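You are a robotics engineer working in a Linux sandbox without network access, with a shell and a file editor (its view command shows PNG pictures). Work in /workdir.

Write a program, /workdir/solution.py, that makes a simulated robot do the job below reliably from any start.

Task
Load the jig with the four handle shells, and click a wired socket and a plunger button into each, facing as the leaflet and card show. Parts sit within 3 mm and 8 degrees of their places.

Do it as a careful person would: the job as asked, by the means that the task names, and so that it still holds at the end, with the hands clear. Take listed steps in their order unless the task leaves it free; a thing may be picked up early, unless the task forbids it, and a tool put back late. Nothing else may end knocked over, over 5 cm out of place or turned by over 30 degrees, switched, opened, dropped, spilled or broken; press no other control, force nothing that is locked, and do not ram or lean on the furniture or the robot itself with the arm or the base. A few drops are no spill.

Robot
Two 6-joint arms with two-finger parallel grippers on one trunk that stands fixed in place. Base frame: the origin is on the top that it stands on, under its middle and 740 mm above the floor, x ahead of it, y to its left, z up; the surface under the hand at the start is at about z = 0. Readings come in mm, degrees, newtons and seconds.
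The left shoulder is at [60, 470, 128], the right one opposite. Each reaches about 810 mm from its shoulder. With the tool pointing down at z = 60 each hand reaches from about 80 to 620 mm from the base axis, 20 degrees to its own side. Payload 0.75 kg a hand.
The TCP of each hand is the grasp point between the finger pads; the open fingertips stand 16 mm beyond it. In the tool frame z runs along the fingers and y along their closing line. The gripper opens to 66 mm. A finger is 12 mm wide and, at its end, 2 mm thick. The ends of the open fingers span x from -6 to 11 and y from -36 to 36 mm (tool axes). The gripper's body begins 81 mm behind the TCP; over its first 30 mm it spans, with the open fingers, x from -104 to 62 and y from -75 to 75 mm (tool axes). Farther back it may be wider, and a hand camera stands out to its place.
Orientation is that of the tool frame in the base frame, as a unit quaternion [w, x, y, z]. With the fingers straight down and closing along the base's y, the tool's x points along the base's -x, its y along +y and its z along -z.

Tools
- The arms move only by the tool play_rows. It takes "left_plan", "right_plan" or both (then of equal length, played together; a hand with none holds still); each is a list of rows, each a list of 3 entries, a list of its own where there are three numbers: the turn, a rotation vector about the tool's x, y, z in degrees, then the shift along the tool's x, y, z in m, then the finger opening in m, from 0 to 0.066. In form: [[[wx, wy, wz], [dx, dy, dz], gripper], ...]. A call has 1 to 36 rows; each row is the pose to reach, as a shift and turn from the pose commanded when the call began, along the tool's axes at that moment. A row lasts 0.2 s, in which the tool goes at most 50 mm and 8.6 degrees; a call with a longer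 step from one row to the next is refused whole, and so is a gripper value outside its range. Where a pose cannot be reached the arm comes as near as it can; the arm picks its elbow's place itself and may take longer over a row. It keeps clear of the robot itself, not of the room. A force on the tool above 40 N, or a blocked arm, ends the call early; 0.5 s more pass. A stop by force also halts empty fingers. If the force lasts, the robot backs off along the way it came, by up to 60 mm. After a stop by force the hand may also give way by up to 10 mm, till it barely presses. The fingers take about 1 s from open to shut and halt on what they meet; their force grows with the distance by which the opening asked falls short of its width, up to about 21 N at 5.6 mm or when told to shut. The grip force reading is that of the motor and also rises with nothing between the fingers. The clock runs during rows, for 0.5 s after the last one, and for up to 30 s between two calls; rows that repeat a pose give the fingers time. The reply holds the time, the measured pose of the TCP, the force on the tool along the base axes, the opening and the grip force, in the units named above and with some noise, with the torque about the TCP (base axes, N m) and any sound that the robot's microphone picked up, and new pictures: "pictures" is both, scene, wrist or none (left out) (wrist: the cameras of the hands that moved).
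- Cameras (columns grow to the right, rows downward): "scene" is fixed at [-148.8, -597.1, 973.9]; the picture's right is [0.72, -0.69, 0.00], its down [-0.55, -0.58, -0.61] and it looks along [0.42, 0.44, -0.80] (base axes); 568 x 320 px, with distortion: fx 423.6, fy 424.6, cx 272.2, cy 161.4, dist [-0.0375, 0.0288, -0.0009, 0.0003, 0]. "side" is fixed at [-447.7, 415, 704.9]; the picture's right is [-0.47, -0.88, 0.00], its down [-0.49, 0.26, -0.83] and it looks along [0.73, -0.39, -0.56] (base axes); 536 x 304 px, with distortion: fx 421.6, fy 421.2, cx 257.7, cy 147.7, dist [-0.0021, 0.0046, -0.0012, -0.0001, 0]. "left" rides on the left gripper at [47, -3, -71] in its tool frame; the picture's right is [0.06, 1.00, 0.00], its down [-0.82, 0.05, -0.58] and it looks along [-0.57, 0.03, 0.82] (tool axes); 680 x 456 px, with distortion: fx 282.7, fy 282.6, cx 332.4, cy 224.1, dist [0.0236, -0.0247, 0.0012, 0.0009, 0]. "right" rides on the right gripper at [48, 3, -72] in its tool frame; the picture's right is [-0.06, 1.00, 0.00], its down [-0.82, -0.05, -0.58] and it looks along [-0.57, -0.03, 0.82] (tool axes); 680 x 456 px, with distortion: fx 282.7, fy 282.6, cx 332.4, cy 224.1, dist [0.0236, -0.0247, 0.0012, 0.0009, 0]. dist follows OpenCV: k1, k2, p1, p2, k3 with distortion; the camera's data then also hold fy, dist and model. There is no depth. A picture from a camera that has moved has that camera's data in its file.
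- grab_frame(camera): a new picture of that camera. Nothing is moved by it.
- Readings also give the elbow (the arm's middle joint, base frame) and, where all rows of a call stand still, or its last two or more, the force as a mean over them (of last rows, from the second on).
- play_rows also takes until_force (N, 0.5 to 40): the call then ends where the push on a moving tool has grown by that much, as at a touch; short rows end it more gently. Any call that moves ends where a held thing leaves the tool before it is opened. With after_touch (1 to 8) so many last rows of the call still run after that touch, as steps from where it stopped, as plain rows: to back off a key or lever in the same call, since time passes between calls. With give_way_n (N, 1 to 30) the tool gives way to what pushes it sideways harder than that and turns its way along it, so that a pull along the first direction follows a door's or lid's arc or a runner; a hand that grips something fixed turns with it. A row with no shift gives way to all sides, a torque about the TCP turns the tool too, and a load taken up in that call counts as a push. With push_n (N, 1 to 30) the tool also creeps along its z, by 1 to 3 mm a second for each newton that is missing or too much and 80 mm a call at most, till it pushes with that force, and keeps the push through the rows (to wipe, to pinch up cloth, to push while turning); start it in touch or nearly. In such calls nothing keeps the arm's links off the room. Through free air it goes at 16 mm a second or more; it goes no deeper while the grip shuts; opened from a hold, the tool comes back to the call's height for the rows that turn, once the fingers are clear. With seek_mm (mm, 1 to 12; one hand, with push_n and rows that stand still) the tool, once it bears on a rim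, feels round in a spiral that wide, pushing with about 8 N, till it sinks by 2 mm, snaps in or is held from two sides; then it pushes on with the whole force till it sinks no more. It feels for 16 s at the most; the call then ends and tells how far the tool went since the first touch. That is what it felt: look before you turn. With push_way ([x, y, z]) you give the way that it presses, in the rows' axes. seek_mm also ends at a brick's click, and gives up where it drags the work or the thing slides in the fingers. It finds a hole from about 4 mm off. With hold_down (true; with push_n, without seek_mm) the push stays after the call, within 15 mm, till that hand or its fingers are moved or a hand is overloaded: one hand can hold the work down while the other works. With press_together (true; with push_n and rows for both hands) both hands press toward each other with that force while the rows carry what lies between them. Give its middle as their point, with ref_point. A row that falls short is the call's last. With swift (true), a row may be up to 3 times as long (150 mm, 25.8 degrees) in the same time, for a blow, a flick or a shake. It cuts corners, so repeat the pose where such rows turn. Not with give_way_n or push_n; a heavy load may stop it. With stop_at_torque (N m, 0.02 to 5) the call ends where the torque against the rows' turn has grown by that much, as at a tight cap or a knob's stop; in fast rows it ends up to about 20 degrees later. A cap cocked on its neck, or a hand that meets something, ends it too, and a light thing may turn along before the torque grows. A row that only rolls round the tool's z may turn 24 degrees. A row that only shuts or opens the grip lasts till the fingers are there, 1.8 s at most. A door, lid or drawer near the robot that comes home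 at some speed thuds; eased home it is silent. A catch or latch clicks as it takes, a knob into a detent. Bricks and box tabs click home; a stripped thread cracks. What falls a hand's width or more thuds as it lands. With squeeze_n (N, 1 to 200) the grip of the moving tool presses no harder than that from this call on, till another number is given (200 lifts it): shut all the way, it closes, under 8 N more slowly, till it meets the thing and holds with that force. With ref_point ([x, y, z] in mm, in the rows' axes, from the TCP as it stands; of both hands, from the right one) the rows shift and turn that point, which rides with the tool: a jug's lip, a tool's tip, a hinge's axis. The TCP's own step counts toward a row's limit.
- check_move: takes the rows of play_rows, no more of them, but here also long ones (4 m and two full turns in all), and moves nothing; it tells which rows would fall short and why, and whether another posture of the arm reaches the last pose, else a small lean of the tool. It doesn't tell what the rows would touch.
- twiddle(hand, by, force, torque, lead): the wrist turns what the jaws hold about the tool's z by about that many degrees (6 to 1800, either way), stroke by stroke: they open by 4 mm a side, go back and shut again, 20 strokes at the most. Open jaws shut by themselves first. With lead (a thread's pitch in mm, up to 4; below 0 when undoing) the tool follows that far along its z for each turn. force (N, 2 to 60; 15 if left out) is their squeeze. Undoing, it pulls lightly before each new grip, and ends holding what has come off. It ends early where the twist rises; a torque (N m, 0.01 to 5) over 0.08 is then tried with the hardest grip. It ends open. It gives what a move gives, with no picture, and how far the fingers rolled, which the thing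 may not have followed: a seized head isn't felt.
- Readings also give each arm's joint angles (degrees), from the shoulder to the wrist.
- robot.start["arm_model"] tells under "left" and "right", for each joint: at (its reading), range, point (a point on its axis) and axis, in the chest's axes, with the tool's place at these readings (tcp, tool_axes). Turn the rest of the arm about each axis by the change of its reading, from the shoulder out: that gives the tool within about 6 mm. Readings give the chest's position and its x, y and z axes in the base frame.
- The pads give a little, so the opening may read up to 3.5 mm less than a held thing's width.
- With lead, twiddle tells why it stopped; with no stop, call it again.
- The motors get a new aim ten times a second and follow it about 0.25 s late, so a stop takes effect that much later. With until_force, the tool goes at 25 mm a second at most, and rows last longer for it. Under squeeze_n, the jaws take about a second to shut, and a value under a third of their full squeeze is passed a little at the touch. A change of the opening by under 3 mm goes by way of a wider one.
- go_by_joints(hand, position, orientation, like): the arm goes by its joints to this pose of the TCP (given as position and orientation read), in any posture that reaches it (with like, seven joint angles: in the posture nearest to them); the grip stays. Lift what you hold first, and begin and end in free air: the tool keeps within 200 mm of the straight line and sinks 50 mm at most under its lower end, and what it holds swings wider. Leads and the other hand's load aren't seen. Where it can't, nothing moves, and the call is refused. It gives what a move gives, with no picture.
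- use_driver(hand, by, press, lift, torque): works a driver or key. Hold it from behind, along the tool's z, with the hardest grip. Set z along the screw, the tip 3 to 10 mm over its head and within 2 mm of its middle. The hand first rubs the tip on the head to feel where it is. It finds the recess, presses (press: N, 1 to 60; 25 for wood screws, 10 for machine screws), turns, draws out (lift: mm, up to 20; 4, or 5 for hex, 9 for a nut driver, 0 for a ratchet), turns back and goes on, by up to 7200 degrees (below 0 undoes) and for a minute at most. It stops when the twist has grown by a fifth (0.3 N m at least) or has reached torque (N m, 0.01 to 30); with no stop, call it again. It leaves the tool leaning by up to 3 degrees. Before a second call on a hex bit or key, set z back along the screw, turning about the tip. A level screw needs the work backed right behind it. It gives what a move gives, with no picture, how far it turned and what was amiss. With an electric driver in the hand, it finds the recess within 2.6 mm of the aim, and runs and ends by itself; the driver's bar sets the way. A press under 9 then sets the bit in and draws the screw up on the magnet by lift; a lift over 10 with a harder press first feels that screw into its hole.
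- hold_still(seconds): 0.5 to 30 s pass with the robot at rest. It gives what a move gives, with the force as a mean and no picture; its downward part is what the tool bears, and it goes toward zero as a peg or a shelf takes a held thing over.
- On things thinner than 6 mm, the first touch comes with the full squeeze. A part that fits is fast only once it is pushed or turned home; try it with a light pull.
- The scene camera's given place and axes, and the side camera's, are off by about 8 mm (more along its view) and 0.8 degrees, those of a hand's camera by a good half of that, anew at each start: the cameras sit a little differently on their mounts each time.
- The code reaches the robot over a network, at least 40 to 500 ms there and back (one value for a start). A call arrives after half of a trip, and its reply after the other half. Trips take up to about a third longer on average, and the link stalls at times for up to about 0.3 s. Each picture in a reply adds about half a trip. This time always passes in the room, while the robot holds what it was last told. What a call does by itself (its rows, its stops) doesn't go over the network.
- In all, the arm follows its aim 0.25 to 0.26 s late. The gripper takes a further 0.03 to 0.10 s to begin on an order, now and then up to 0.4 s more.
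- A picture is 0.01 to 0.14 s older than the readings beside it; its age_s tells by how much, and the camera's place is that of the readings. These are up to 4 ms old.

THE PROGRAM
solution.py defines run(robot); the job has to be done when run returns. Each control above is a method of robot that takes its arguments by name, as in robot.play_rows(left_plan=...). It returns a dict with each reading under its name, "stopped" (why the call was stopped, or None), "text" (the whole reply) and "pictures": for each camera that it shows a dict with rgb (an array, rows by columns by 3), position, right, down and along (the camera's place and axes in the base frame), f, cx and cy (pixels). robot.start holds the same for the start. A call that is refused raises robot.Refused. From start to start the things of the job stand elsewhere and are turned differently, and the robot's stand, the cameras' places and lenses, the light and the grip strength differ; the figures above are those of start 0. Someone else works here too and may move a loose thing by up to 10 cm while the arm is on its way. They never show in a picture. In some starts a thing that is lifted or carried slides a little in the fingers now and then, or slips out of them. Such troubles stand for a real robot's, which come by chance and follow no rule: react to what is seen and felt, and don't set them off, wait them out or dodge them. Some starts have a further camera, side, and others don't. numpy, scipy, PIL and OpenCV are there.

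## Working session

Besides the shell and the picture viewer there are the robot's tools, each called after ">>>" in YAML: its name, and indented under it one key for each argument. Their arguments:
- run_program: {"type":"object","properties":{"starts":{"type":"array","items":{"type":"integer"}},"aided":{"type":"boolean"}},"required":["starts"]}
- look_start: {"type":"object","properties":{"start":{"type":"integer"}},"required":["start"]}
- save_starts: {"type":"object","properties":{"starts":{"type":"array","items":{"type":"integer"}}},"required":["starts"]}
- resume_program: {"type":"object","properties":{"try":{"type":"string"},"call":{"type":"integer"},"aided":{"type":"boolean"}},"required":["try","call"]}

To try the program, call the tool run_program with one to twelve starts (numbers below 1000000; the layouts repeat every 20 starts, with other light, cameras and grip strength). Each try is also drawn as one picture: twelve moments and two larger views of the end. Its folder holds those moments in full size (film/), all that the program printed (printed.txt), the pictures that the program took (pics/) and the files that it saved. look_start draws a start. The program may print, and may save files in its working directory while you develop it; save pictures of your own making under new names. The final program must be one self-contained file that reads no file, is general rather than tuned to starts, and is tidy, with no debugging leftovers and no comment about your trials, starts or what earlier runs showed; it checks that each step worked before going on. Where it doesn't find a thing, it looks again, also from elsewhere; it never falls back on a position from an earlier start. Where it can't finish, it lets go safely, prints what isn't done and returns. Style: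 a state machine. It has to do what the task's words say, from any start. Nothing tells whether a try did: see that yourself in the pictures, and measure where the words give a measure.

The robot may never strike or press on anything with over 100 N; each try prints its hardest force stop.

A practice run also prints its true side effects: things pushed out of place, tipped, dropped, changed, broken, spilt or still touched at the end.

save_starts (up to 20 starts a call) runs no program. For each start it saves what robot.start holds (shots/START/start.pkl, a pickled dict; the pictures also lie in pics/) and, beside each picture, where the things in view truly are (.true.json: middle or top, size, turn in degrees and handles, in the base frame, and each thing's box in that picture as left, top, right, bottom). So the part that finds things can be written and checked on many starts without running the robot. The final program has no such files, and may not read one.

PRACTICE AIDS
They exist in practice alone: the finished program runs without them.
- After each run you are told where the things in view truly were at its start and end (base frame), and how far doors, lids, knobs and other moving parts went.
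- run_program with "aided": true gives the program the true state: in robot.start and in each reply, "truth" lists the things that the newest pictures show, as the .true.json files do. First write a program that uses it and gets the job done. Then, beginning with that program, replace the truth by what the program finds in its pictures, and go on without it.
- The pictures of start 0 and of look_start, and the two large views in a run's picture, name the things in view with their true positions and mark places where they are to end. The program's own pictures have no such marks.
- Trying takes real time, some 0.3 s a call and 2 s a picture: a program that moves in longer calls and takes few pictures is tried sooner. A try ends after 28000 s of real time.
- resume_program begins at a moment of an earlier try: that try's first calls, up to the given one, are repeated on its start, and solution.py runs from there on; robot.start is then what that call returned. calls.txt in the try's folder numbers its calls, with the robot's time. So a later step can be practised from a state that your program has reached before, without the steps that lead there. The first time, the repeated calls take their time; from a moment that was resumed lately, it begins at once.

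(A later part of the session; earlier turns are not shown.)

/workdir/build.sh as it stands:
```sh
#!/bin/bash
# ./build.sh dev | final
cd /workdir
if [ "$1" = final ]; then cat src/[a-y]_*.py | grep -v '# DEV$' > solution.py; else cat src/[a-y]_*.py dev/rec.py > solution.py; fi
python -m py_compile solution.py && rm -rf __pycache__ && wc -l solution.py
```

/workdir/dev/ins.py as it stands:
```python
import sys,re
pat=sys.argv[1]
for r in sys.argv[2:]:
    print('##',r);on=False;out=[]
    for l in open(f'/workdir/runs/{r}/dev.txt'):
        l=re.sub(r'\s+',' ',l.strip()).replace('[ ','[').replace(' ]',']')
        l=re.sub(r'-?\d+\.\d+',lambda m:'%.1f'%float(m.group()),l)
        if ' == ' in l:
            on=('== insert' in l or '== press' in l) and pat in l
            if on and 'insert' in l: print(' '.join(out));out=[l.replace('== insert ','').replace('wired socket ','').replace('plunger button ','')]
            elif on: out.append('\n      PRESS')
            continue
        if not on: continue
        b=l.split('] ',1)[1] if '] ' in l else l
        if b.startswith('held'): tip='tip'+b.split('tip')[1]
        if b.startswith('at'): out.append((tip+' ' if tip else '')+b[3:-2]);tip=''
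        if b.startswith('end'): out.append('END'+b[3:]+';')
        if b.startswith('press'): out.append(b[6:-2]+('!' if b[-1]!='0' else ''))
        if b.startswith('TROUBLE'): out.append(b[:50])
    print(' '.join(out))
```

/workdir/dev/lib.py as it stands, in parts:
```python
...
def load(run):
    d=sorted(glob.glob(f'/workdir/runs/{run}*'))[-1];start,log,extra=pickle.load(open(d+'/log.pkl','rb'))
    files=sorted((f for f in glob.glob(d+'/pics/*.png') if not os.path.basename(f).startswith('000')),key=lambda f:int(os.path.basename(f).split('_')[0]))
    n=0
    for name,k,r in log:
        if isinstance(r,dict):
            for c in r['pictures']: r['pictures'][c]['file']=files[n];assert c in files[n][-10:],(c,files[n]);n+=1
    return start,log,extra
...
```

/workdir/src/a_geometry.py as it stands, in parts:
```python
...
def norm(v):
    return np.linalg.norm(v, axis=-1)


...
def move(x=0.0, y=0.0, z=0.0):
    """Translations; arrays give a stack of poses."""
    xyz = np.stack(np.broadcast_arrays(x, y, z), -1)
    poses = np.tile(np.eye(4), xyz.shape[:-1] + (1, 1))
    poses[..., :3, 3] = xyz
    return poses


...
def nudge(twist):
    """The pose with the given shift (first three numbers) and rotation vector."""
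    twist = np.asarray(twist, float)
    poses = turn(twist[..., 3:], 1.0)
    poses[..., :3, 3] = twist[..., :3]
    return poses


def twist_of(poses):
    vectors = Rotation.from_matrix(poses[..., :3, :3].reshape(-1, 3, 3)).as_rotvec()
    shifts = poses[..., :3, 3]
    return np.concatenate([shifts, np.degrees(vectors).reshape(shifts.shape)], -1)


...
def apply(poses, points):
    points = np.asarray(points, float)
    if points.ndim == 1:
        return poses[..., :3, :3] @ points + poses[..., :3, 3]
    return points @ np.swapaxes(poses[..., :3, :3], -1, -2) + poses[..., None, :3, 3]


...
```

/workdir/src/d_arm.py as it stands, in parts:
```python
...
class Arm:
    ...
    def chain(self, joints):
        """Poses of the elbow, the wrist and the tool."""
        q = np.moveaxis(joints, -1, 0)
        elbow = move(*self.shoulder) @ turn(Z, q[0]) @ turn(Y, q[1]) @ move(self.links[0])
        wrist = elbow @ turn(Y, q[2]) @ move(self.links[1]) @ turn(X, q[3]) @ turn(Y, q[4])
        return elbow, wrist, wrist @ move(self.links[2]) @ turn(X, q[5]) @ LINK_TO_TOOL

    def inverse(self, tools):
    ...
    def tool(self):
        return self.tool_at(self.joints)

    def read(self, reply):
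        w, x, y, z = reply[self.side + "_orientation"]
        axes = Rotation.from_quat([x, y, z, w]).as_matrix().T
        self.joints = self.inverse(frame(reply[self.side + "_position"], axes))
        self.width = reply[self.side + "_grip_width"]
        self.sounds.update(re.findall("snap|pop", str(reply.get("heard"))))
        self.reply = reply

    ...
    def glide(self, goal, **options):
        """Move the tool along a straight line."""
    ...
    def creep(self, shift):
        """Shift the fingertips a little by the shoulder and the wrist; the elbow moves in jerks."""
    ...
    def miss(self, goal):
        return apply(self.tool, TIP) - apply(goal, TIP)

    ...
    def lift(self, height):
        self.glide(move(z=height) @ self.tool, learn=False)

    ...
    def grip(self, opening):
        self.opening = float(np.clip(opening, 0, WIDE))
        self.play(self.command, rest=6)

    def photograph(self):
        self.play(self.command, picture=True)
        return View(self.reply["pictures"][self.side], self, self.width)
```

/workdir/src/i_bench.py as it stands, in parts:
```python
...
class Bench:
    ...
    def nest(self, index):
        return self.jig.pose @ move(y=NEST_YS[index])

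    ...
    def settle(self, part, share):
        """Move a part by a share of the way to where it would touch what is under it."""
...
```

```bash
cd /workdir; python - <<'E'
import json,glob
f=sorted(glob.glob('shots/*/pics/*left.true.json'))[0];print(json.load(open(f)).__repr__()[:700])
E
grep -n "truth" dev/h1.py | head -5
cat > solution.py <<'E'
import numpy as np
def run(robot):
    def go(dz,g,n=3):
        r=robot.play_rows(left_plan=[[[0,0,0],[0,0,dz/1000],g/1000]]*n,pictures='wrist')
        t=[{k:v for k,v in x.items() if k not in ('box','size','name','boxes')} for x in r['truth'] if 'socket' in str(x) ]
        t=[x for x in t if (x.get('middle') or x.get('top'))[1]>80]
        print(dz,g,r['left_position'],r['left_grip_width'],r['left_grasp_force'],r.get('heard'),t)
    go(0,0,1);go(0,14.4,7)
    for dz in (-3,-3,-3,-6,-6): go(dz,14.4)
    go(0,14.4,15);go(0,18,7);go(0,25,7)
E
```

```text
{'time_s': 0.0, 'things': [{'name': 'handle shell', 'centre': [99.0, 61.0, 14.0], 'size': [105.0, 44.0, 27.0], 'yaw': -104.0, 'tilt': 0, 'foot_top_z': [0.0, 27.0]}, {'name': 'handle shell', 'centre': [571.0, 277.0, 14.0], 'size': [105.0, 44.0, 27.0], 'yaw': 103.0, 'tilt': 0, 'foot_top_z': [0.0, 27.0], 'box': [411, 270, 467, 305]}, {'name': 'handle shell', 'centre': [311.0, 87.0, 25.0], 'size': [105.0, 44.0, 27.0], 'yaw': -86.0, 'tilt': 3, 'foot_top_z': [9.0, 41.0], 'box': [282, 95, 383, 148]}, {'name': 'handle shell', 'centre': [457.0, 235.0, 24.0], 'size': [105.0, 44.0, 27.0], 'yaw': -97.0, 'tilt': 0, 'foot_top_z': [10.0, 37.0], 'box': [396, 210, 450, 252]}, {'name': 'wired socket', 'centre
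5:    T=[t for t in r.get('truth',[]) if norm(np.subtract(t['centre'],c))<40] if pic else []
```

>>> resume_program:
  try: "023_start69"
  call: 574
  aided: true

```text
start 69: the program crashed; ended at 1184 s after 1 calls; force stops 0; side effects: jig usb1 is still touched; jig shell3 is still touched; picture: runs/025_start69/film.png
truly, at the start (base frame, mm): handle shell middle [133.0, -38.0, 14.0], turned -1.0 degrees; handle shell middle [320.0, 305.0, 24.0], turned -94.0 degrees; handle shell middle [458.0, 116.0, 14.0], turned -104.0 degrees; handle shell middle [396.0, 313.0, 24.0], turned 72.0 degrees; wired socket middle [161.0, -109.0, 2.0], turned -43.0 degrees; plunger button middle [342.0, -370.0, 10.0], turned -37.0 degrees; wired socket middle [223.0, -85.0, 2.0], turned 73.0 degrees; plunger button middle [403.0, -110.0, 4.0], turned -78.0 degrees; wired socket middle [394.0, -370.0, 2.0], turned -98.0 degrees; plunger button middle [488.0, 7.0, 10.0], turned 35.0 degrees; wired socket middle [210.0, -323.0, 2.0], turned -72.0 degrees; plunger button middle [166.0, -199.0, 10.0], turned 174.0 degrees; long parts block middle [332.0, -254.0, 14.0], turned -93.0 degrees; narrow foam tray middle [354.0, 301.0, 8.0], turned -91.0 degrees; leaflet middle [650.0, 31.0, 133.0], turned -90.0 degrees; detail card middle [574.0, -426.0, 133.0], turned -76.0 degrees
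truly, at the end (base frame, mm): handle shell middle [318.0, -102.0, 24.0], turned 0.0 degrees; handle shell middle [317.0, 41.0, 24.0], turned 0.0 degrees; handle shell middle [318.0, -31.0, 24.0], turned 0.0 degrees; handle shell middle [318.0, 112.0, 24.0], turned 0.0 degrees; wired socket middle [161.0, -109.0, 2.0], turned -43.0 degrees; plunger button middle [342.0, -370.0, 10.0], turned -37.0 degrees; wired socket middle [327.0, 117.0, 22.0], turned 0.0 degrees; plunger button middle [403.0, -110.0, 4.0], turned -78.0 degrees; wired socket middle [394.0, -370.0, 2.0], turned -98.0 degrees; plunger button middle [488.0, 7.0, 10.0], turned 35.0 degrees; wired socket middle [210.0, -323.0, 2.0], turned -72.0 degrees; plunger button middle [166.0, -199.0, 10.0], turned 174.0 degrees; narrow foam tray middle [354.0, 302.0, 8.0], turned -91.0 degrees; detail card middle [574.0, -426.0, 133.0], turned -76.0 degrees; long parts block middle [332.0, -254.0, 14.0], turned -93.0 degrees; leaflet middle [650.0, 31.0, 133.0], turned -90.0 degrees
Traceback (most recent call last):
  File "solution.py", line 8, in run
    go(0,0,1);go(0,14.4,7)
    ~~^^^^^^^
  File "solution.py", line 6, in go
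    t=[x for x in t if (x.get('middle') or x.get('top'))[1]>80]
                       ~~~~~~~~~~~~~~~~~~~~~~~~~~~~~~~~~^^^
TypeError: 'NoneType' object is not subscriptable
```

```bash
cd /workdir; cat > solution.py <<'E'
import numpy as np
def run(robot):
    def go(dz,g,n=3):
        r=robot.play_rows(left_plan=[[[0,0,0],[0,0,dz/1000],g/1000]]*n,pictures='wrist')
        t=[(x['name'][:6],x['centre'],x['yaw'],x['tilt'],x['foot_top_z']) for x in r['truth'] if 'centre' in x and abs(x['centre'][1]-112)<30]
        print(dz,g,r['left_position'],r['left_grip_width'],r['left_grasp_force'],r.get('heard'),t)
    go(0,0,1);go(0,14.4,7)
    for dz in (-3,-3,-3,-6,-6): go(dz,14.4)
    go(0,14.4,15);go(0,18,7);go(0,25,7)
E
```

```text
(no output)
```

>>> resume_program:
  try: "023_start69"
  call: 574
  aided: true

```text
start 69: the program ran to its end; ended at 1209 s after 10 calls; force stops 0; side effects: jig shell3 is still touched; picture: runs/026_start69/film.png
truly, at the start (base frame, mm): handle shell middle [133.0, -38.0, 14.0], turned -1.0 degrees; handle shell middle [320.0, 305.0, 24.0], turned -94.0 degrees; handle shell middle [458.0, 116.0, 14.0], turned -104.0 degrees; handle shell middle [396.0, 313.0, 24.0], turned 72.0 degrees; wired socket middle [161.0, -109.0, 2.0], turned -43.0 degrees; plunger button middle [342.0, -370.0, 10.0], turned -37.0 degrees; wired socket middle [223.0, -85.0, 2.0], turned 73.0 degrees; plunger button middle [403.0, -110.0, 4.0], turned -78.0 degrees; wired socket middle [394.0, -370.0, 2.0], turned -98.0 degrees; plunger button middle [488.0, 7.0, 10.0], turned 35.0 degrees; wired socket middle [210.0, -323.0, 2.0], turned -72.0 degrees; plunger button middle [166.0, -199.0, 10.0], turned 174.0 degrees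; long parts block middle [332.0, -254.0, 14.0], turned -93.0 degrees; narrow foam tray middle [354.0, 301.0, 8.0], turned -91.0 degrees; leaflet middle [650.0, 31.0, 133.0], turned -90.0 degrees; detail card middle [574.0, -426.0, 133.0], turned -76.0 degrees
truly, at the end (base frame, mm): handle shell middle [318.0, -102.0, 24.0], turned 0.0 degrees; handle shell middle [317.0, 41.0, 24.0], turned 0.0 degrees; handle shell middle [318.0, -31.0, 24.0], turned 0.0 degrees; handle shell middle [318.0, 113.0, 32.0], turned 0.0 degrees; wired socket middle [161.0, -109.0, 2.0], turned -43.0 degrees; plunger button middle [342.0, -370.0, 10.0], turned -37.0 degrees; wired socket middle [328.0, 119.0, 28.0], turned -1.0 degrees; plunger button middle [403.0, -110.0, 4.0], turned -78.0 degrees; wired socket middle [394.0, -370.0, 2.0], turned -98.0 degrees; plunger button middle [488.0, 7.0, 10.0], turned 35.0 degrees; wired socket middle [210.0, -323.0, 2.0], turned -72.0 degrees; plunger button middle [166.0, -199.0, 10.0], turned 174.0 degrees; narrow foam tray middle [354.0, 302.0, 8.0], turned -91.0 degrees; detail card middle [574.0, -426.0, 133.0], turned -76.0 degrees; leaflet middle [650.0, 31.0, 133.0], turned -90.0 degrees; long parts block middle [332.0, -254.0, 14.0], turned -93.0 degrees
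0 0 [345.9, 111.7, 35.7] 10.8 33.0 None [('handle', [318.0, 112.0, 24.0], 0.0, 0, [10.0, 37.0]), ('wired ', [327.0, 117.0, 22.0], 0.0, 1, [12.0, 33.0])]
0 14.4 [346.3, 112.1, 36.0] 14.4 0.0 None [('handle', [318.0, 112.0, 24.0], 0.0, 0, [10.0, 37.0]), ('wired ', [327.0, 118.0, 20.0], -1.0, 6, [8.0, 32.0])]
-3 14.4 [345.8, 112.5, 36.2] 14.4 0.1 None [('handle', [318.0, 113.0, 24.0], 0.0, 0, [10.0, 37.0]), ('wired ', [327.0, 118.0, 20.0], -1.0, 6, [8.0, 32.0])]
-3 14.4 [345.9, 112.6, 37.4] 14.4 0.0 None [('handle', [318.0, 113.0, 25.0], 0.0, 0, [11.0, 39.0]), ('wired ', [327.0, 118.0, 21.0], -1.0, 5, [10.0, 33.0])]
-3 14.4 [346.4, 112.6, 39.2] 14.4 0.1 None [('handle', [318.0, 113.0, 27.0], 0.0, 1, [13.0, 41.0]), ('wired ', [327.0, 118.0, 23.0], -2.0, 5, [12.0, 35.0])]
-6 14.4 [346.3, 113.0, 42.1] 14.4 0.1 None [('handle', [318.0, 113.0, 29.0], 0.0, 1, [15.0, 43.0]), ('wired ', [327.0, 119.0, 26.0], -1.0, 6, [14.0, 37.0])]
-6 14.4 [346.2, 113.5, 44.3] 14.4 0.0 None [('handle', [318.0, 114.0, 32.0], 0.0, 1, [18.0, 46.0]), ('wired ', [327.0, 119.0, 28.0], -2.0, 5, [17.0, 40.0])]
0 14.4 [346.7, 113.3, 45.2] 14.4 0.1 None [('handle', [319.0, 114.0, 32.0], 0.0, 1, [18.0, 47.0]), ('wired ', [328.0, 119.0, 29.0], -1.0, 5, [17.0, 40.0])]
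0 18 [346.6, 113.1, 45.4] 14.9 0.1 None [('handle', [319.0, 113.0, 33.0], 0.0, 1, [18.0, 47.0]), ('wired ', [328.0, 119.0, 29.0], -1.0, 5, [18.0, 41.0])]
0 25 [346.5, 113.1, 44.8] 15.6 0.1 None [('handle', [318.0, 113.0, 32.0], 0.0, 1, [17.0, 46.0]), ('wired ', [328.0, 119.0, 28.0], -1.0, 6, [17.0, 40.0])]
```

```bash
cd /workdir; cat dev/res.sh; cat > dev/hk.py <<'E'

def catch_up(j,run,lo,hi):
    _,log,_=pickle.load(open(f'/workdir/runs/{run}/log.pkl','rb'))
    for n,k,r in log[lo:hi]:
        for a in j.arms:
            if n=='play_rows' and a.side+'_plan' in k:
                w,d,g=k[a.side+'_plan'][-1];new=a.inverse(a.chain(a.command)[2]@nudge(np.r_[np.array(d)*1000,w]))
                a.heading=np.where(np.abs(new-a.command)>1e-3,np.sign(new-a.command),a.heading);a.command=new;a.opening=g*1000
    for a in j.arms: a.read(j.robot.now)
def tell(j,arm,tag):
    arm.photograph();c=j.bench.nest(j.nest)[:3,3]
    t=[(x['name'][:6],x['centre'],x['yaw'],x['tilt']) for x in arm.reply['truth'] if 'centre' in x and norm(np.subtract(x['centre'],c)[:2])<30]
    print(tag,'tip',apply(inv(j.bench.nest(j.nest))@arm.tool,TIP).round(1),'back',(inv(j.bench.nest(j.nest))@arm.tool)[:3,2].round(2)*-1,'w',arm.width,arm.reply.get('heard'),t)
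E
cat > dev/hook.sh <<'E'
#!/bin/bash
# hook.sh RUN SNAPCALL hookfile
cd /workdir; cat src/[a-y]_*.py dev/rec.py dev/hk.py $3 > solution.py; echo "RESUME=('$1',$2);LIMIT=9999" >> solution.py; python -m py_compile solution.py
E
chmod +x dev/hook.sh; cat > dev/x1.py <<'E'
def HOOK(j):
    catch_up(j,'023_start69',559,574);arm=j.arms[0];N=j.bench.nest(j.nest)
    tell(j,arm,'held');arm.grip(14.4);tell(j,arm,'open')
    back=-N[:3,0]
    arm.glide(move(*(3.5*back+0.5*Z))@arm.tool,learn=False);tell(j,arm,'back')
    arm.glide(move(*(1.5*back+4*Z))@arm.tool,learn=False);tell(j,arm,'up')
    arm.lift(10);tell(j,arm,'up2')
    raise SystemExit
E
dev/hook.sh 023_start69 559 dev/x1.py
```

```text
#!/bin/bash
# res.sh run call limit [index]
cd /workdir; ./build.sh dev; echo "RESUME=('$1',$2,${4:-0});LIMIT=$3" >> solution.py
```

>>> resume_program:
  try: "023_start69"
  call: 574
  aided: true

```text
start 69: the program ran to its end; ended at 1196 s after 9 calls; force stops 0; side effects: none; picture: runs/027_start69/film.png
truly, at the start (base frame, mm): handle shell middle [133.0, -38.0, 14.0], turned -1.0 degrees; handle shell middle [320.0, 305.0, 24.0], turned -94.0 degrees; handle shell middle [458.0, 116.0, 14.0], turned -104.0 degrees; handle shell middle [396.0, 313.0, 24.0], turned 72.0 degrees; wired socket middle [161.0, -109.0, 2.0], turned -43.0 degrees; plunger button middle [342.0, -370.0, 10.0], turned -37.0 degrees; wired socket middle [223.0, -85.0, 2.0], turned 73.0 degrees; plunger button middle [403.0, -110.0, 4.0], turned -78.0 degrees; wired socket middle [394.0, -370.0, 2.0], turned -98.0 degrees; plunger button middle [488.0, 7.0, 10.0], turned 35.0 degrees; wired socket middle [210.0, -323.0, 2.0], turned -72.0 degrees; plunger button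 middle [166.0, -199.0, 10.0], turned 174.0 degrees; long parts block middle [332.0, -254.0, 14.0], turned -93.0 degrees; narrow foam tray middle [354.0, 301.0, 8.0], turned -91.0 degrees; leaflet middle [650.0, 31.0, 133.0], turned -90.0 degrees; detail card middle [574.0, -426.0, 133.0], turned -76.0 degrees
truly, at the end (base frame, mm): handle shell middle [318.0, -102.0, 24.0], turned 0.0 degrees; handle shell middle [317.0, 41.0, 24.0], turned 0.0 degrees; handle shell middle [318.0, -31.0, 24.0], turned 0.0 degrees; handle shell middle [316.0, 113.0, 24.0], turned 0.0 degrees; wired socket middle [161.0, -109.0, 2.0], turned -43.0 degrees; plunger button middle [342.0, -370.0, 10.0], turned -37.0 degrees; wired socket middle [325.0, 118.0, 20.0], turned 0.0 degrees; plunger button middle [403.0, -110.0, 4.0], turned -78.0 degrees; wired socket middle [394.0, -370.0, 2.0], turned -98.0 degrees; plunger button middle [488.0, 7.0, 10.0], turned 35.0 degrees; wired socket middle [210.0, -323.0, 2.0], turned -72.0 degrees; plunger button middle [166.0, -199.0, 10.0], turned 174.0 degrees; narrow foam tray middle [354.0, 302.0, 8.0], turned -91.0 degrees; detail card middle [574.0, -426.0, 133.0], turned -76.0 degrees; long parts block middle [332.0, -254.0, 14.0], turned -93.0 degrees; leaflet middle [650.0, 31.0, 133.0], turned -90.0 degrees
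held tip [23.6 -1.   7.7] back [ 0.12 -0.01  0.99] w 10.8 None [('handle', [318.0, 112.0, 24.0], 0.0, 0), ('wired ', [327.0, 117.0, 22.0], 0.0, 1)]
open tip [24.  -0.6  8. ] back [ 0.12 -0.01  0.99] w 14.4 None [('handle', [318.0, 112.0, 24.0], 0.0, 0), ('wired ', [327.0, 117.0, 20.0], 0.0, 6)]
back tip [22.8  0.4  8.2] back [ 0.12 -0.01  0.99] w 14.4 None [('handle', [317.0, 113.0, 24.0], 0.0, 0), ('wired ', [326.0, 118.0, 20.0], 0.0, 6)]
up tip [22.2  0.5 12.1] back [ 0.12 -0.01  0.99] w 14.4 None [('handle', [316.0, 113.0, 28.0], 0.0, 0), ('wired ', [326.0, 119.0, 24.0], -1.0, 6)]
up2 tip [22.5 -0.7 22.5] back [ 0.11 -0.    0.99] w 14.9 None [('handle', [316.0, 113.0, 24.0], 0.0, 0), ('wired ', [325.0, 118.0, 20.0], 0.0, 6)]
```

```bash
cd /workdir; cat > dev/x1.py <<'E'
def HOOK(j):
    catch_up(j,'023_start69',559,574);arm=j.arms[0];N=j.bench.nest(j.nest)
    low=arm.tool
    for o in (12.8,13.4,13.9):
        arm.grip(o);tell(j,arm,'open %.1f'%o)
        arm.lift(4);tell(j,arm,'up')
        arm.lift(10);tell(j,arm,'up2')
        arm.glide(move(z=6)@low);arm.settle(move(z=6)@low,0.4,2,5);arm.creep(-arm.miss(move(z=3)@low));arm.creep(-arm.miss(low));tell(j,arm,'down');arm.grip(0);tell(j,arm,'shut')
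    raise SystemExit
E
dev/hook.sh 023_start69 559 dev/x1.py
```

```text
(no output)
```

>>> resume_program:
  try: "023_start69"
  call: 574
  aided: true

```text
start 69: the program ran to its end; ended at 1253 s after 49 calls; force stops 0; side effects: jig usb1 is still touched; picture: runs/028_start69/film.png
truly, at the start (base frame, mm): handle shell middle [133.0, -38.0, 14.0], turned -1.0 degrees; handle shell middle [320.0, 305.0, 24.0], turned -94.0 degrees; handle shell middle [458.0, 116.0, 14.0], turned -104.0 degrees; handle shell middle [396.0, 313.0, 24.0], turned 72.0 degrees; wired socket middle [161.0, -109.0, 2.0], turned -43.0 degrees; plunger button middle [342.0, -370.0, 10.0], turned -37.0 degrees; wired socket middle [223.0, -85.0, 2.0], turned 73.0 degrees; plunger button middle [403.0, -110.0, 4.0], turned -78.0 degrees; wired socket middle [394.0, -370.0, 2.0], turned -98.0 degrees; plunger button middle [488.0, 7.0, 10.0], turned 35.0 degrees; wired socket middle [210.0, -323.0, 2.0], turned -72.0 degrees; plunger button middle [166.0, -199.0, 10.0], turned 174.0 degrees; long parts block middle [332.0, -254.0, 14.0], turned -93.0 degrees; narrow foam tray middle [354.0, 301.0, 8.0], turned -91.0 degrees; leaflet middle [650.0, 31.0, 133.0], turned -90.0 degrees; detail card middle [574.0, -426.0, 133.0], turned -76.0 degrees
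truly, at the end (base frame, mm): handle shell middle [318.0, -102.0, 24.0], turned 0.0 degrees; handle shell middle [317.0, 41.0, 24.0], turned 0.0 degrees; handle shell middle [318.0, -31.0, 24.0], turned 0.0 degrees; handle shell middle [317.0, 112.0, 24.0], turned 0.0 degrees; wired socket middle [161.0, -109.0, 2.0], turned -43.0 degrees; plunger button middle [342.0, -370.0, 10.0], turned -37.0 degrees; wired socket middle [327.0, 117.0, 20.0], turned 0.0 degrees; plunger button middle [403.0, -110.0, 4.0], turned -78.0 degrees; wired socket middle [394.0, -370.0, 2.0], turned -98.0 degrees; plunger button middle [488.0, 7.0, 10.0], turned 35.0 degrees; wired socket middle [210.0, -323.0, 2.0], turned -72.0 degrees; plunger button middle [166.0, -199.0, 10.0], turned 174.0 degrees; narrow foam tray middle [354.0, 302.0, 8.0], turned -91.0 degrees; detail card middle [574.0, -426.0, 133.0], turned -76.0 degrees; long parts block middle [332.0, -254.0, 14.0], turned -93.0 degrees; leaflet middle [650.0, 31.0, 133.0], turned -90.0 degrees
open 12.8 tip [23.6 -0.5  8. ] back [ 0.12 -0.01  0.99] w 14.4 None [('handle', [317.0, 112.0, 24.0], 0.0, 0), ('wired ', [326.0, 117.0, 20.0], 1.0, 5)]
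up tip [25.1 -1.2 13.7] back [ 0.12 -0.01  0.99] w 13.0 None [('handle', [317.0, 113.0, 24.0], 0.0, 0), ('wired ', [326.0, 118.0, 20.0], -1.0, 6)]
up2 tip [25.4 -2.3 24. ] back [ 0.12 -0.01  0.99] w 13.0 None [('handle', [317.0, 113.0, 24.0], 0.0, 0), ('wired ', [326.0, 118.0, 20.0], -1.0, 6)]
down tip [23.3 -0.2 10.6] back [ 0.12 -0.01  0.99] w 13.2 None [('handle', [317.0, 112.0, 24.0], 0.0, 0), ('wired ', [326.0, 118.0, 20.0], -1.0, 16)]
shut tip [23.7 -0.9 11.5] back [ 0.12 -0.01  0.99] w 0.0 None [('handle', [316.0, 112.0, 24.0], 0.0, 0), ('wired ', [326.0, 117.0, 21.0], 1.0, 3)]
open 13.4 tip [23.9 -0.7 11.3] back [ 0.12 -0.01  0.99] w 13.9 None [('handle', [316.0, 112.0, 24.0], 0.0, 0), ('wired ', [326.0, 117.0, 20.0], 0.0, 0)]
up tip [24.5 -1.8 16.8] back [ 0.12 -0.    0.99] w 13.9 None [('handle', [316.0, 112.0, 24.0], 0.0, 0), ('wired ', [326.0, 117.0, 20.0], 0.0, 0)]
up2 tip [24.8 -3.8 26.9] back [ 0.12 -0.    0.99] w 13.9 None [('handle', [316.0, 112.0, 24.0], 0.0, 0), ('wired ', [326.0, 117.0, 20.0], 0.0, 0)]
down tip [22.3 -0.2  8. ] back [ 0.13 -0.02  0.99] w 13.9 None [('handle', [316.0, 112.0, 24.0], 0.0, 0), ('wired ', [326.0, 117.0, 20.0], 0.0, 0)]
shut tip [22.6 -0.6  8.2] back [ 0.13 -0.02  0.99] w 10.8 None [('handle', [317.0, 113.0, 24.0], 0.0, 0), ('wired ', [326.0, 117.0, 20.0], 0.0, 0)]
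open 13.9 tip [22.8 -0.5  8.1] back [ 0.13 -0.02  0.99] w 13.9 None [('handle', [317.0, 112.0, 24.0], 0.0, 0), ('wired ', [326.0, 117.0, 20.0], 0.0, 0)]
up tip [24.2 -1.4 12.9] back [ 0.12 -0.02  0.99] w 13.9 None [('handle', [317.0, 112.0, 24.0], 0.0, 0), ('wired ', [326.0, 117.0, 20.0], 0.0, 0)]
up2 tip [24.7 -2.2 23.6] back [ 0.12 -0.01  0.99] w 13.9 None [('handle', [317.0, 112.0, 24.0], 0.0, 0), ('wired ', [326.0, 117.0, 20.0], 0.0, 0)]
down tip [23.4 -2.7 11.3] back [ 0.12 -0.    0.99] w 13.9 None [('handle', [317.0, 112.0, 24.0], 0.0, 0), ('wired ', [326.0, 117.0, 20.0], 0.0, 1)]
shut tip [24.1 -1.2 11.2] back [ 0.12 -0.01  0.99] w 10.3 None [('handle', [317.0, 112.0, 24.0], 0.0, 0), ('wired ', [327.0, 117.0, 20.0], 0.0, 1)]
```

```bash
cd /workdir; cat > dev/x1.py <<'E'
def HOOK(j):
    catch_up(j,'023_start69',559,574);arm=j.arms[0];N=j.bench.nest(j.nest);kind=j.part.kind
    def st():
        return '%s h%.1f'%(twist_of(inv(j.seat)@arm.tool@j.held)[:3].round(1),apply(inv(j.seat)@arm.tool,TIP)[2])
    def tr(): return [(x['foot_top_z'],x['tilt']) for x in arm.reply['truth'] if 'centre' in x and 'sock' in x['name'] and abs(x['centre'][1]-112)<30]
    arm.lift(22)
    for off in (0,1.2,-1.2,0.8,-0.8,1.6,-1.6,0):
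        goal=j.aim()
        for height in (kind.mouth + 12, kind.mouth + 5): arm.glide(move(z=height) @ goal)
        j.aim();goal = j.seat @ move(0,off) @ inv(j.held)
        arm.creep(-arm.miss(move(z=kind.mouth + 2) @ goal));arm.creep(-arm.miss(move(z=kind.mouth) @ goal))
        arm.settle(move(z=kind.mouth) @ goal, kind.capture, 1.6, 6);out=[st()]
        for _ in range(4):
            m=arm.miss(goal);arm.creep(-np.r_[m[:2],min(m[2],1.8)]);out.append(st())
        goal=j.aim();print(off,*out,'| pic',st(),twist_of(inv(j.seat)@arm.tool@j.held)[3:].round(0),tr(),j.sounds['snap']);out=[]
        if abs(off)>0.5:
            for _ in range(3):
                m=arm.miss(goal);arm.creep(-np.r_[1.3*m[:2],0.7]);out.append(st())
            j.aim();print('    fix',*out,'| pic',st(),tr(),j.sounds['snap'])
        if j.sounds['snap']: break
        arm.glide(move(z=kind.mouth + 19) @ goal, learn=False)
    raise SystemExit
E
dev/hook.sh 023_start69 559 dev/x1.py
```

```text
(no output)
```

>>> resume_program:
  try: "023_start69"
  call: 574
  aided: true

```text
start 69: the program ran to its end; ended at 1344 s after 130 calls; force stops 0; side effects: jig usb1 is still touched; picture: runs/029_start69/film.png
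truly, at the start (base frame, mm): handle shell middle [133.0, -38.0, 14.0], turned -1.0 degrees; handle shell middle [320.0, 305.0, 24.0], turned -94.0 degrees; handle shell middle [458.0, 116.0, 14.0], turned -104.0 degrees; handle shell middle [396.0, 313.0, 24.0], turned 72.0 degrees; wired socket middle [161.0, -109.0, 2.0], turned -43.0 degrees; plunger button middle [342.0, -370.0, 10.0], turned -37.0 degrees; wired socket middle [223.0, -85.0, 2.0], turned 73.0 degrees; plunger button middle [403.0, -110.0, 4.0], turned -78.0 degrees; wired socket middle [394.0, -370.0, 2.0], turned -98.0 degrees; plunger button middle [488.0, 7.0, 10.0], turned 35.0 degrees; wired socket middle [210.0, -323.0, 2.0], turned -72.0 degrees; plunger button middle [166.0, -199.0, 10.0], turned 174.0 degrees; long parts block middle [332.0, -254.0, 14.0], turned -93.0 degrees; narrow foam tray middle [354.0, 301.0, 8.0], turned -91.0 degrees; leaflet middle [650.0, 31.0, 133.0], turned -90.0 degrees; detail card middle [574.0, -426.0, 133.0], turned -76.0 degrees
truly, at the end (base frame, mm): handle shell middle [318.0, -102.0, 24.0], turned 0.0 degrees; handle shell middle [317.0, 41.0, 24.0], turned 0.0 degrees; handle shell middle [318.0, -31.0, 24.0], turned 0.0 degrees; handle shell middle [317.0, 113.0, 24.0], turned 0.0 degrees; wired socket middle [161.0, -109.0, 2.0], turned -43.0 degrees; plunger button middle [342.0, -370.0, 10.0], turned -37.0 degrees; wired socket middle [328.0, 117.0, 49.0], turned 2.0 degrees; plunger button middle [403.0, -110.0, 4.0], turned -78.0 degrees; wired socket middle [394.0, -370.0, 2.0], turned -98.0 degrees; plunger button middle [488.0, 7.0, 10.0], turned 35.0 degrees; wired socket middle [210.0, -323.0, 2.0], turned -72.0 degrees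; plunger button middle [166.0, -199.0, 10.0], turned 174.0 degrees; narrow foam tray middle [354.0, 302.0, 8.0], turned -91.0 degrees; detail card middle [574.0, -426.0, 133.0], turned -76.0 degrees; leaflet middle [650.0, 31.0, 133.0], turned -90.0 degrees; long parts block middle [332.0, -254.0, 14.0], turned -93.0 degrees
0 [0.  0.2 4.4] h10.7 [ 0.5 -0.3  3.7] h10.0 [ 1.3 -1.2  2.8] h9.0 [-0.5 -1.5  2.5] h8.7 [-1.4 -0.3  1.8] h8.1 | pic [-0.8 -0.7  2. ] h8.0 [ 1. -0. -1.] [([13.0, 34.0], 3)] 0
1.2 [0.2 1.4 6.4] h12.6 [0.2 1.4 5.3] h11.5 [0.5 1.1 3.3] h9.5 [0.7 0.7 1.9] h8.2 [0.9 0.5 1.6] h7.8 | pic [0.5 0.4 0.8] h7.7 [-0. -3. -2.] [([13.0, 33.0], 1)] 0
    fix [0.4 0.3 0.9] h7.8 [0.4 0.2 0.9] h7.8 [0.4 0.2 0.9] h7.8 | pic [0.4 0.2 0.9] h7.9 [([13.0, 33.0], 1)] 0
-1.2 [-0.1 -1.3  4.5] h10.9 [ 0.3 -1.5  2.8] h9.2 [ 1.1 -2.3  2.7] h9.1 [ 0.9 -2.3  2.5] h8.9 [-0.2 -1.3  1.5] h7.9 | pic [ 0.3 -0.7  1.3] h7.8 [-1. -2. -1.] [([13.0, 34.0], 2)] 0
    fix [ 0.3 -0.6  1.3] h7.8 [-0.3 -0.2  1.3] h7.8 [-0.3  0.1  1.3] h7.8 | pic [ 0.  -0.6  1. ] h7.9 [([13.0, 34.0], 2)] 0
0.8 [-0.   1.   4.7] h10.9 [0.2 0.2 3.3] h9.5 [0.1 0.4 2.8] h9.0 [-0.2  0.6  2. ] h8.2 [0.1 0.3 1.7] h7.9 | pic [-0.  0.  1.] h7.7 [ 1. -2. -1.] [([13.0, 33.0], 1)] 0
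    fix [-0.1  0.1  0.9] h7.6 [ 0.  -0.   0.9] h7.6 [ 0.  -0.   0.9] h7.6 | pic [0.5 0.1 0.3] h7.6 [([13.0, 33.0], 1)] 0
-0.8 [-0.2 -0.9  6.6] h12.6 [-0.3 -0.9  5. ] h11.0 [ 0.7 -0.7  3.7] h9.7 [ 0.6 -0.8  2.1] h8.1 [ 0.5 -0.8  2. ] h8.0 | pic [ 0.4 -0.6  1.3] h7.9 [-1. -1. -0.] [([13.0, 34.0], 2)] 0
    fix [ 0.1 -0.4  1.3] h7.9 [ 0.1 -0.4  1.3] h7.9 [ 0.2 -0.4  1.3] h7.9 | pic [ 0.6 -0.3  1.1] h8.0 [([13.0, 34.0], 3)] 0
1.6 [-0.3  1.5  6.2] h12.3 [-0.1  2.3  3.2] h9.3 [-0.1  1.1  2.7] h8.8 [-0.5  1.1  1.9] h8.0 [-0.5  1.   1.8] h7.9 | pic [0.2 0.7 1.7] h7.9 [ 0. -1. -0.] [([13.0, 34.0], 2)] 0
    fix [0.3 0.7 1.6] h7.9 [0.4 0.6 1.6] h7.9 [0.4 0.2 1.6] h7.9 | pic [0.5 0.3 0.6] h7.6 [([13.0, 34.0], 3)] 0
-1.6 [ 0.2 -1.6  5.4] h11.4 [ 1.2 -2.2  5.1] h11.1 [-0.6 -1.7  3. ] h9.0 [-0.4 -1.7  2.8] h8.8 [ 0.2 -2.   2.5] h8.5 | pic [ 0.3 -2.1  1.7] h8.4 [-0. -1. -0.] [([13.0, 34.0], 2)] 0
    fix [ 0.5 -1.3  1.9] h8.6 [0.6 0.9 1.1] h7.8 [0.5 0.8 1. ] h7.7 | pic [0.7 0.  0.6] h7.8 [([13.0, 34.0], 3)] 0
0 [0.1 0.1 4.8] h11.6 [-0.2  0.7  2.6] h9.5 [ 0.8 -1.4  1.4] h8.3 [ 0.2 -0.9  1.3] h8.1 [ 0.3 -0.2  1.2] h8.0 | pic [ 0.4 -0.2  0.8] h8.0 [ 1. -1. -0.] [([13.0, 34.0], 3)] 0
```

```bash
cd /workdir; python dev/ins.py button 023_start63 023_start69 023_start71 023_start70 023_start66| cut -c1-520; sed -n '/^\[1131\]/,$p' runs/023_start63/dev.txt | cut -c1-170 | grep -v "   at\|press \|jig 0\|  end" | head -70
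```

```text
## 023_start63

[971] 3 left tip [-0.0 0.9 13.6] [-0.4 0.1 5.5] [-0.7 0.4 3.8] [-0.4 0.3 2.7] [-0.3 0.1 0.8] [-0.1 0.3 -0.1] END [-0.1 0.3 -0.1] 1; 
      PRESS [0.2 0.3 3.8] 1 le! [0.1 0.4 -0.0] 2 le! [0.1 0.4 -0.0] 2 le! [0.1 0.4 -0.0] 2 le!
[1063] 2 left tip [0.4 1.2 11.5] [0.5 0.1 7.6] [0.7 -1.0 6.8] [1.3 -1.5 5.3] [2.3 -2.4 3.4] [2.6 -2.8 1.4] END [3.4 -3.4 -0.5] 0; 
      PRESS [1.8 -2.1 4.7] 0 le! [1.9 -1.4 -1.2] 0 le! [2.0 -1.4 -1.2] 0 le! [2.2 -1.7 -1.2] 0 le! [-0.6 0.1 2.7] 0 le! [0.4 -0.1 1.5] 0 le! [-0.0 0.8 -1.1] 0 le! [0.2 0.5 -1.2] 0 le! [-1.2 0.8 0.3] 0 le! [-1.2 0.9 -0.6] 0 le! [-0.9 0.7 -3.2] 0 le! [-1.4 0.5 -5.0] 0 le! [-1.0 0.9 1.2] 0 le! [-0.7 0.5 -1.1] 0 le! [-0.5 0.5 -1.4] 0 le! [-0.3 0.5 -1.5] 0 le! TROUBLE the plunger button doesn't click
[1268] 0 right tip [0.1 -0.7 13.3] [-0.1 0.1 7.4] [-0.9 0.5 6.4] [-0.8 0.6 4.4] [-0.5 0.7 3.3] [-0.3 0.7 2.9] END [-0.2 0.6 0.4] 1; 
      PRESS
[1354] 1 left tip [0.2 2.2 12.0] [0.1 -0.1 7.4] [-0.1 0.6 3.9] [0.5 0.0 2.0] [0.5 0.2 0.5] [0.5 0.2 0.5] END [0.5 0.2 0.5] 1; 
      PRESS
## 023_start69

[1152] 3 left tip [-0.2 0.9 11.0] [-0.4 -0.2 6.3] [-0.0 0.3 4.2] [-0.3 0.9 1.1] [-0.3 0.9 1.0] [0.1 0. -0.1] END [0.1 0. -0.1] 1; 
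      PRESS
[1377] 2 left tip [-0.3 1.7 10.9] [0.4 -0.1 6.] [-0.9 0.4 2.9] [-0.7 -0.1 1.4] [-0.7 -0.3 0.2] [-0.8 -1.0 -0.7] END [-0.8 -1.0 -0.7] 1; 
      PRESS
[1416] 1 right tip [-0.2 1.9 12.4] [-0.2 -0.2 5.9] [-0.2 0.3 4.7] [0.6 1.7 4.4] [0.9 2.2 3.0] [0.7 1.7 0.4] END [0.7 1.7 0.4] 1; 
      PRESS
[1613] 0 right tip [-0.3 1.1 9.9] [-0.3 -0.5 5.8] [-0.5 -0.6 4.5] [0.1 -0.1 3.0] [0.2 0.0 1.4] [0.3 -0.7 -0.2] END [0.3 -0.7 -0.2] 1; 
      PRESS
## 023_start71

[1366] 3 left tip [0.4 3.1 10.4] [-0.3 0.4 6.8] [1.9 -0.5 6.5] [1.6 -0.2 4.3] [1.4 -0.6 2.1] [1.6 -1.1 0.8] END [1.5 -1.4 0.5] 1; 
      PRESS [0.2 0.3 3.7] 1 le! [0. 0.7 0.0] 2 le! [0. 0.7 0.0] 2 le! [0. 0.7 0.0] 2 le!
[1425] 2 left tip [-0.6 1.0 13.3] [-0.2 -0.1 5.0] [-0.5 -1.0 3.3] [-0.5 -0.8 2.4] [-0.0 -1.2 1.6] [-0.1 -1.4 0.6] END [-0.1 -1.4 0.6] 1; 
      PRESS
[1464] 1 right tip [0.3 1.4 12.6] [-0.2 0.0 5.4] [1.0 1.2 5.4] [1.4 1.9 5.0] [0.6 0.8 1.8] [0.7 0.7 0.2] END [0.6 0.5 -0.5] 1; 
      PRESS
[1505] 0 right tip [-0.3 1.6 13.0] [0.1 -0.3 6.8] [-0.5 -1.2 2.7] [0.1 -0.2 1.3] [-0.3 -0.9 -1.3] [-0.3 -0.9 -1.3] END [-0.3 -0.9 -1.3] 1; 
      PRESS
## 023_start70

## 023_start66

[1074] 3 left tip [-0.4 0.7 12.2] [-0.5 -0.2 5.4] [0.3 -1.2 5.6] [0.4 -1.8 4.8] [0.2 -1.7 3.7] [0.2 -1.3 1.3] END [0.2 -1.3 1.3] 1; 
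      PRESS [-0.0 0.0 3.3] 1 le! [-0.3 0.6 0.1] 2 le! [-0.3 0.6 0.1] 2 le! [-0.3 0.6 0.1] 2 le!
[1127] 2 right TROUBLE the plunger button has slid too far in the
[1177] 2 left tip [-0.1 2.1 11.5] [0.1 -0.4 5.2] [0.5 -2.4 5.5] [0.4 -2.3 5.1] [0.4 -2.0 3.3] [0.6 -1.7 2.5] END [0.1 -1.4 0.1] 1; 
      PRESS
[1221] 1 right tip [-0.2 0.7 12.6] [-0.5 0.3 6.1] [-0.2 0.8 5.0] [-0.8 -0.1 1.5] [-0.7 0.3 1.1] [-0.4 1.2 0.9] END [-0.4 1.2 0.9] 1; 
      PRESS
[1258] 0 right tip [-0.0 0.7 13.3] [0.0 0.9 5.9] [-0.1 0.6 5.1] [0.4 1.5 3.9] [0.5 1.9 2.0] [0.7 1.8 0.2] END [0.3 1.0 -1.1] 1; 
      PRESS
[1131] TROUBLE the plunger button doesn't click 
[1131] == recover plunger button 2 left
[1132] == choose plunger button 2 left
[1132] == check_seat plunger button 2 None
[1136]   shell 0.13 n 284 [-0.14  0.23  0.   -0.   -0.   -0.  ]
[1136]   seated 0.39 n 46 [-0.01 -0.5   1.82 12.95  2.79 -0.01]
[1140]   shell 0.08 n 317 [-0.08 -0.04  0.    0.   -0.    0.  ]
[1140]   seated 0.10 n 66 [ -0.03  -0.2    1.6    1.44 -10.67   0.93]
[1143]   shell 0.07 n 276 [-0.02  0.22  0.   -0.01 -0.    0.07]
[1143]   seated 0.19 n 38 [-0.66 -1.16  1.64 11.74 -5.87 -1.76]
[1143] == look plunger button 2 None
[1154] == search plunger button 2 None
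[1168] == survey plunger button 2 None
[1240]   fixture [656.21  52.35 132.57] -92
[1240]   fixture [ 622.13 -341.08  132.52] -80
[1240]   fixture [344.7  379.98   7.97] -81
[1240]   fixture [ 381.65 -223.3    13.99] -100
[1240]   part plunger button [ 214.6 -159.3    9.6] y-67 up [ 0.02 -0.1   0.99]
[1240]   part plunger button [303.2 451.3  30.3] y-80 up [ 0.71 -0.69 -0.14]
[1240]   part plunger button [ 234.7 -188.5    9.6] y178 up [0.09 0.07 0.99]
[1240] == choose None 2 None
[1240] == look plunger button 0 None
[1249]   look [ 215.8 -159.5   10.1] y-81 up [-0.    0.01  1.  ] score 0.72 n 153 moved [  0.41   2.04   0.62   5.69   2.1  -13.99]
[1249] == pick plunger button 0 None
[1249]   plan right cost 0.9 w 9.2/18.7 tip [ 0.   0.2 12.9] back [0.   0.26 0.97] camx [ 0.   1.  -0.3] slant 15/15 -> nest 0 [339.2 -65.4  21.4] y0 up [0. 0. 1.] ease 5
[1255]   hover 0.70 n 83 [-0.13  0.06  0.25] [ 0.35  0.17 -0.16]
[1261]   grasp miss [-0.26  0.38 -0.2 ] width 8.2
[1264]   held 0.63 0.63 n 54 w 8.2 [ 0.12  0.03 -0.57  0.36 -0.34 -0.02] tip [-0.03  0.06 13.71]
[1264] == carry plunger button 0 right
[1268] == insert plunger button 0 right
[1269]   held 0.61 0.61 n 53 w 8.2 [-0.3   0.51  0.19 -0.41  0.01 -0.02] tip [ 0.27 -0.55 13.52]
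[1269]   shell 0.78 n 448 [ 0.82 -0.29 -0.01  0.   -0.02 -0.01]
[1272]   held 0.63 0.63 n 54 w 8.2 [ 0.06  0.22  0.19  0.17  0.26 -0.07] tip [ 0.15 -0.73 13.33]
[1272]   shell 0.78 n 447 [ 0.77 -0.31 -0.01  0.03 -0.03 -0.02]
[1285] == choose plunger button 0 right
[1285] == look plunger button 1 None
[1294]   look [ 236.  -188.4   10.1] y175 up [-0.01  0.01  1.  ] score 0.70 n 135 moved [-0.09  0.03 -0.02  0.06 -0.39 -0.08]
[1294] == pick plunger button 1 None
[1294]   plan right cost 3.4 w 9.2/18.7 tip [ 0.  -0.1 10.3] back [-0. -0.  1.] camx [-0. -1. -0.] slant 1/0 -> nest None [192.  -88.    9.6] y24 up [0. 0. 1.] ease 92.17
[1301]   hover 0.74 n 74 [ 0.27 -0.33  0.08] [-0.48  0.23  0.11]
[1308]   grasp miss [ 0.46 -0.05 -0.75] width 8.2
[1311]   held 0.62 0.62 n 45 w 8.2 [-0.04  0.38  0.01 -0.07 -0.21 -0.07] tip [ 0.08 -0.98 11.07]
[1311] == carry plunger button 1 right
[1315] == set_down plunger button 1 right
[1316]   held 0.69 0.69 n 44 w 8.2 [-0.37  0.17 -0.24 -0.1  -0.22  0.  ] tip [ 0.49 -1.17 11.3 ]
[1321]   down [ 0.1  -0.23 -0.41]
[1323] == look plunger button 1 right
[1334]   look [192.2 -88.6   9.4] y24 up [-0.    0.01  1.  ] score 0.70 n 134 moved [-0.15 -0.28 -0.2   0.48  0.07  0.06]
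[1334] == pick plunger button 1 right
[1334]   plan left cost 0.6 w 9.2/18.7 tip [ 0.   1.7 12.5] back [0.   0.26 0.97] camx [ 0.   1.  -0.3] slant 15/15 -> nest 1 [339.1   6.6  21.4] y0 up [0. 0. 1.] ease 66
[1339]   hover 0.65 n 92 [-0.03 -0.01 -0.22] [-0.08  0.37  0.02]
[1349]   grasp miss [0.64 0.07 0.48] width 8.2
[1352]   held 0.63 0.63 n 39 w 8.2 [-0.01 -0.75 -0.38 -2.25  0.17  0.04] tip [-0.03  2.42 12.36]
[1352] == carry plunger button 1 left
[1354] == insert plunger button 1 left
[1355]   held 0.81 0.81 n 40 w 8.2 [-0.01 -0.16 -0.15  1.45 -0.6  -0.01] tip [ 0.12  2.9  12.44]
[1355]   shell 0.72 n 483 [ 0.09  0.61 -0.02 -0.02 -0.02 -0.03]
[1358]   held 0.80 0.80 n 42 w 8.2 [-0.02  0.59  0.46 -0.31 -0.22 -0.  ] tip [ 0.18  2.24 11.99]
[1358]   shell 0.70 n 489 [ 0.09  0.61 -0.01 -0.03 -0.02 -0.02]
[1367] == choose plunger button 1 left
[1367] == look plunger button 2 None
[1381] == search plunger button 2 None
[1392] == choose plunger button 2 None
[1392] == look plunger button 2 None
[1403] == search plunger button 2 None
[1414] == choose plunger button 2 None
[1414] == look plunger button 2 None
[1425] == search plunger button 2 None
[1436] == choose plunger button 2 None
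[1436] == look plunger button 2 None
```

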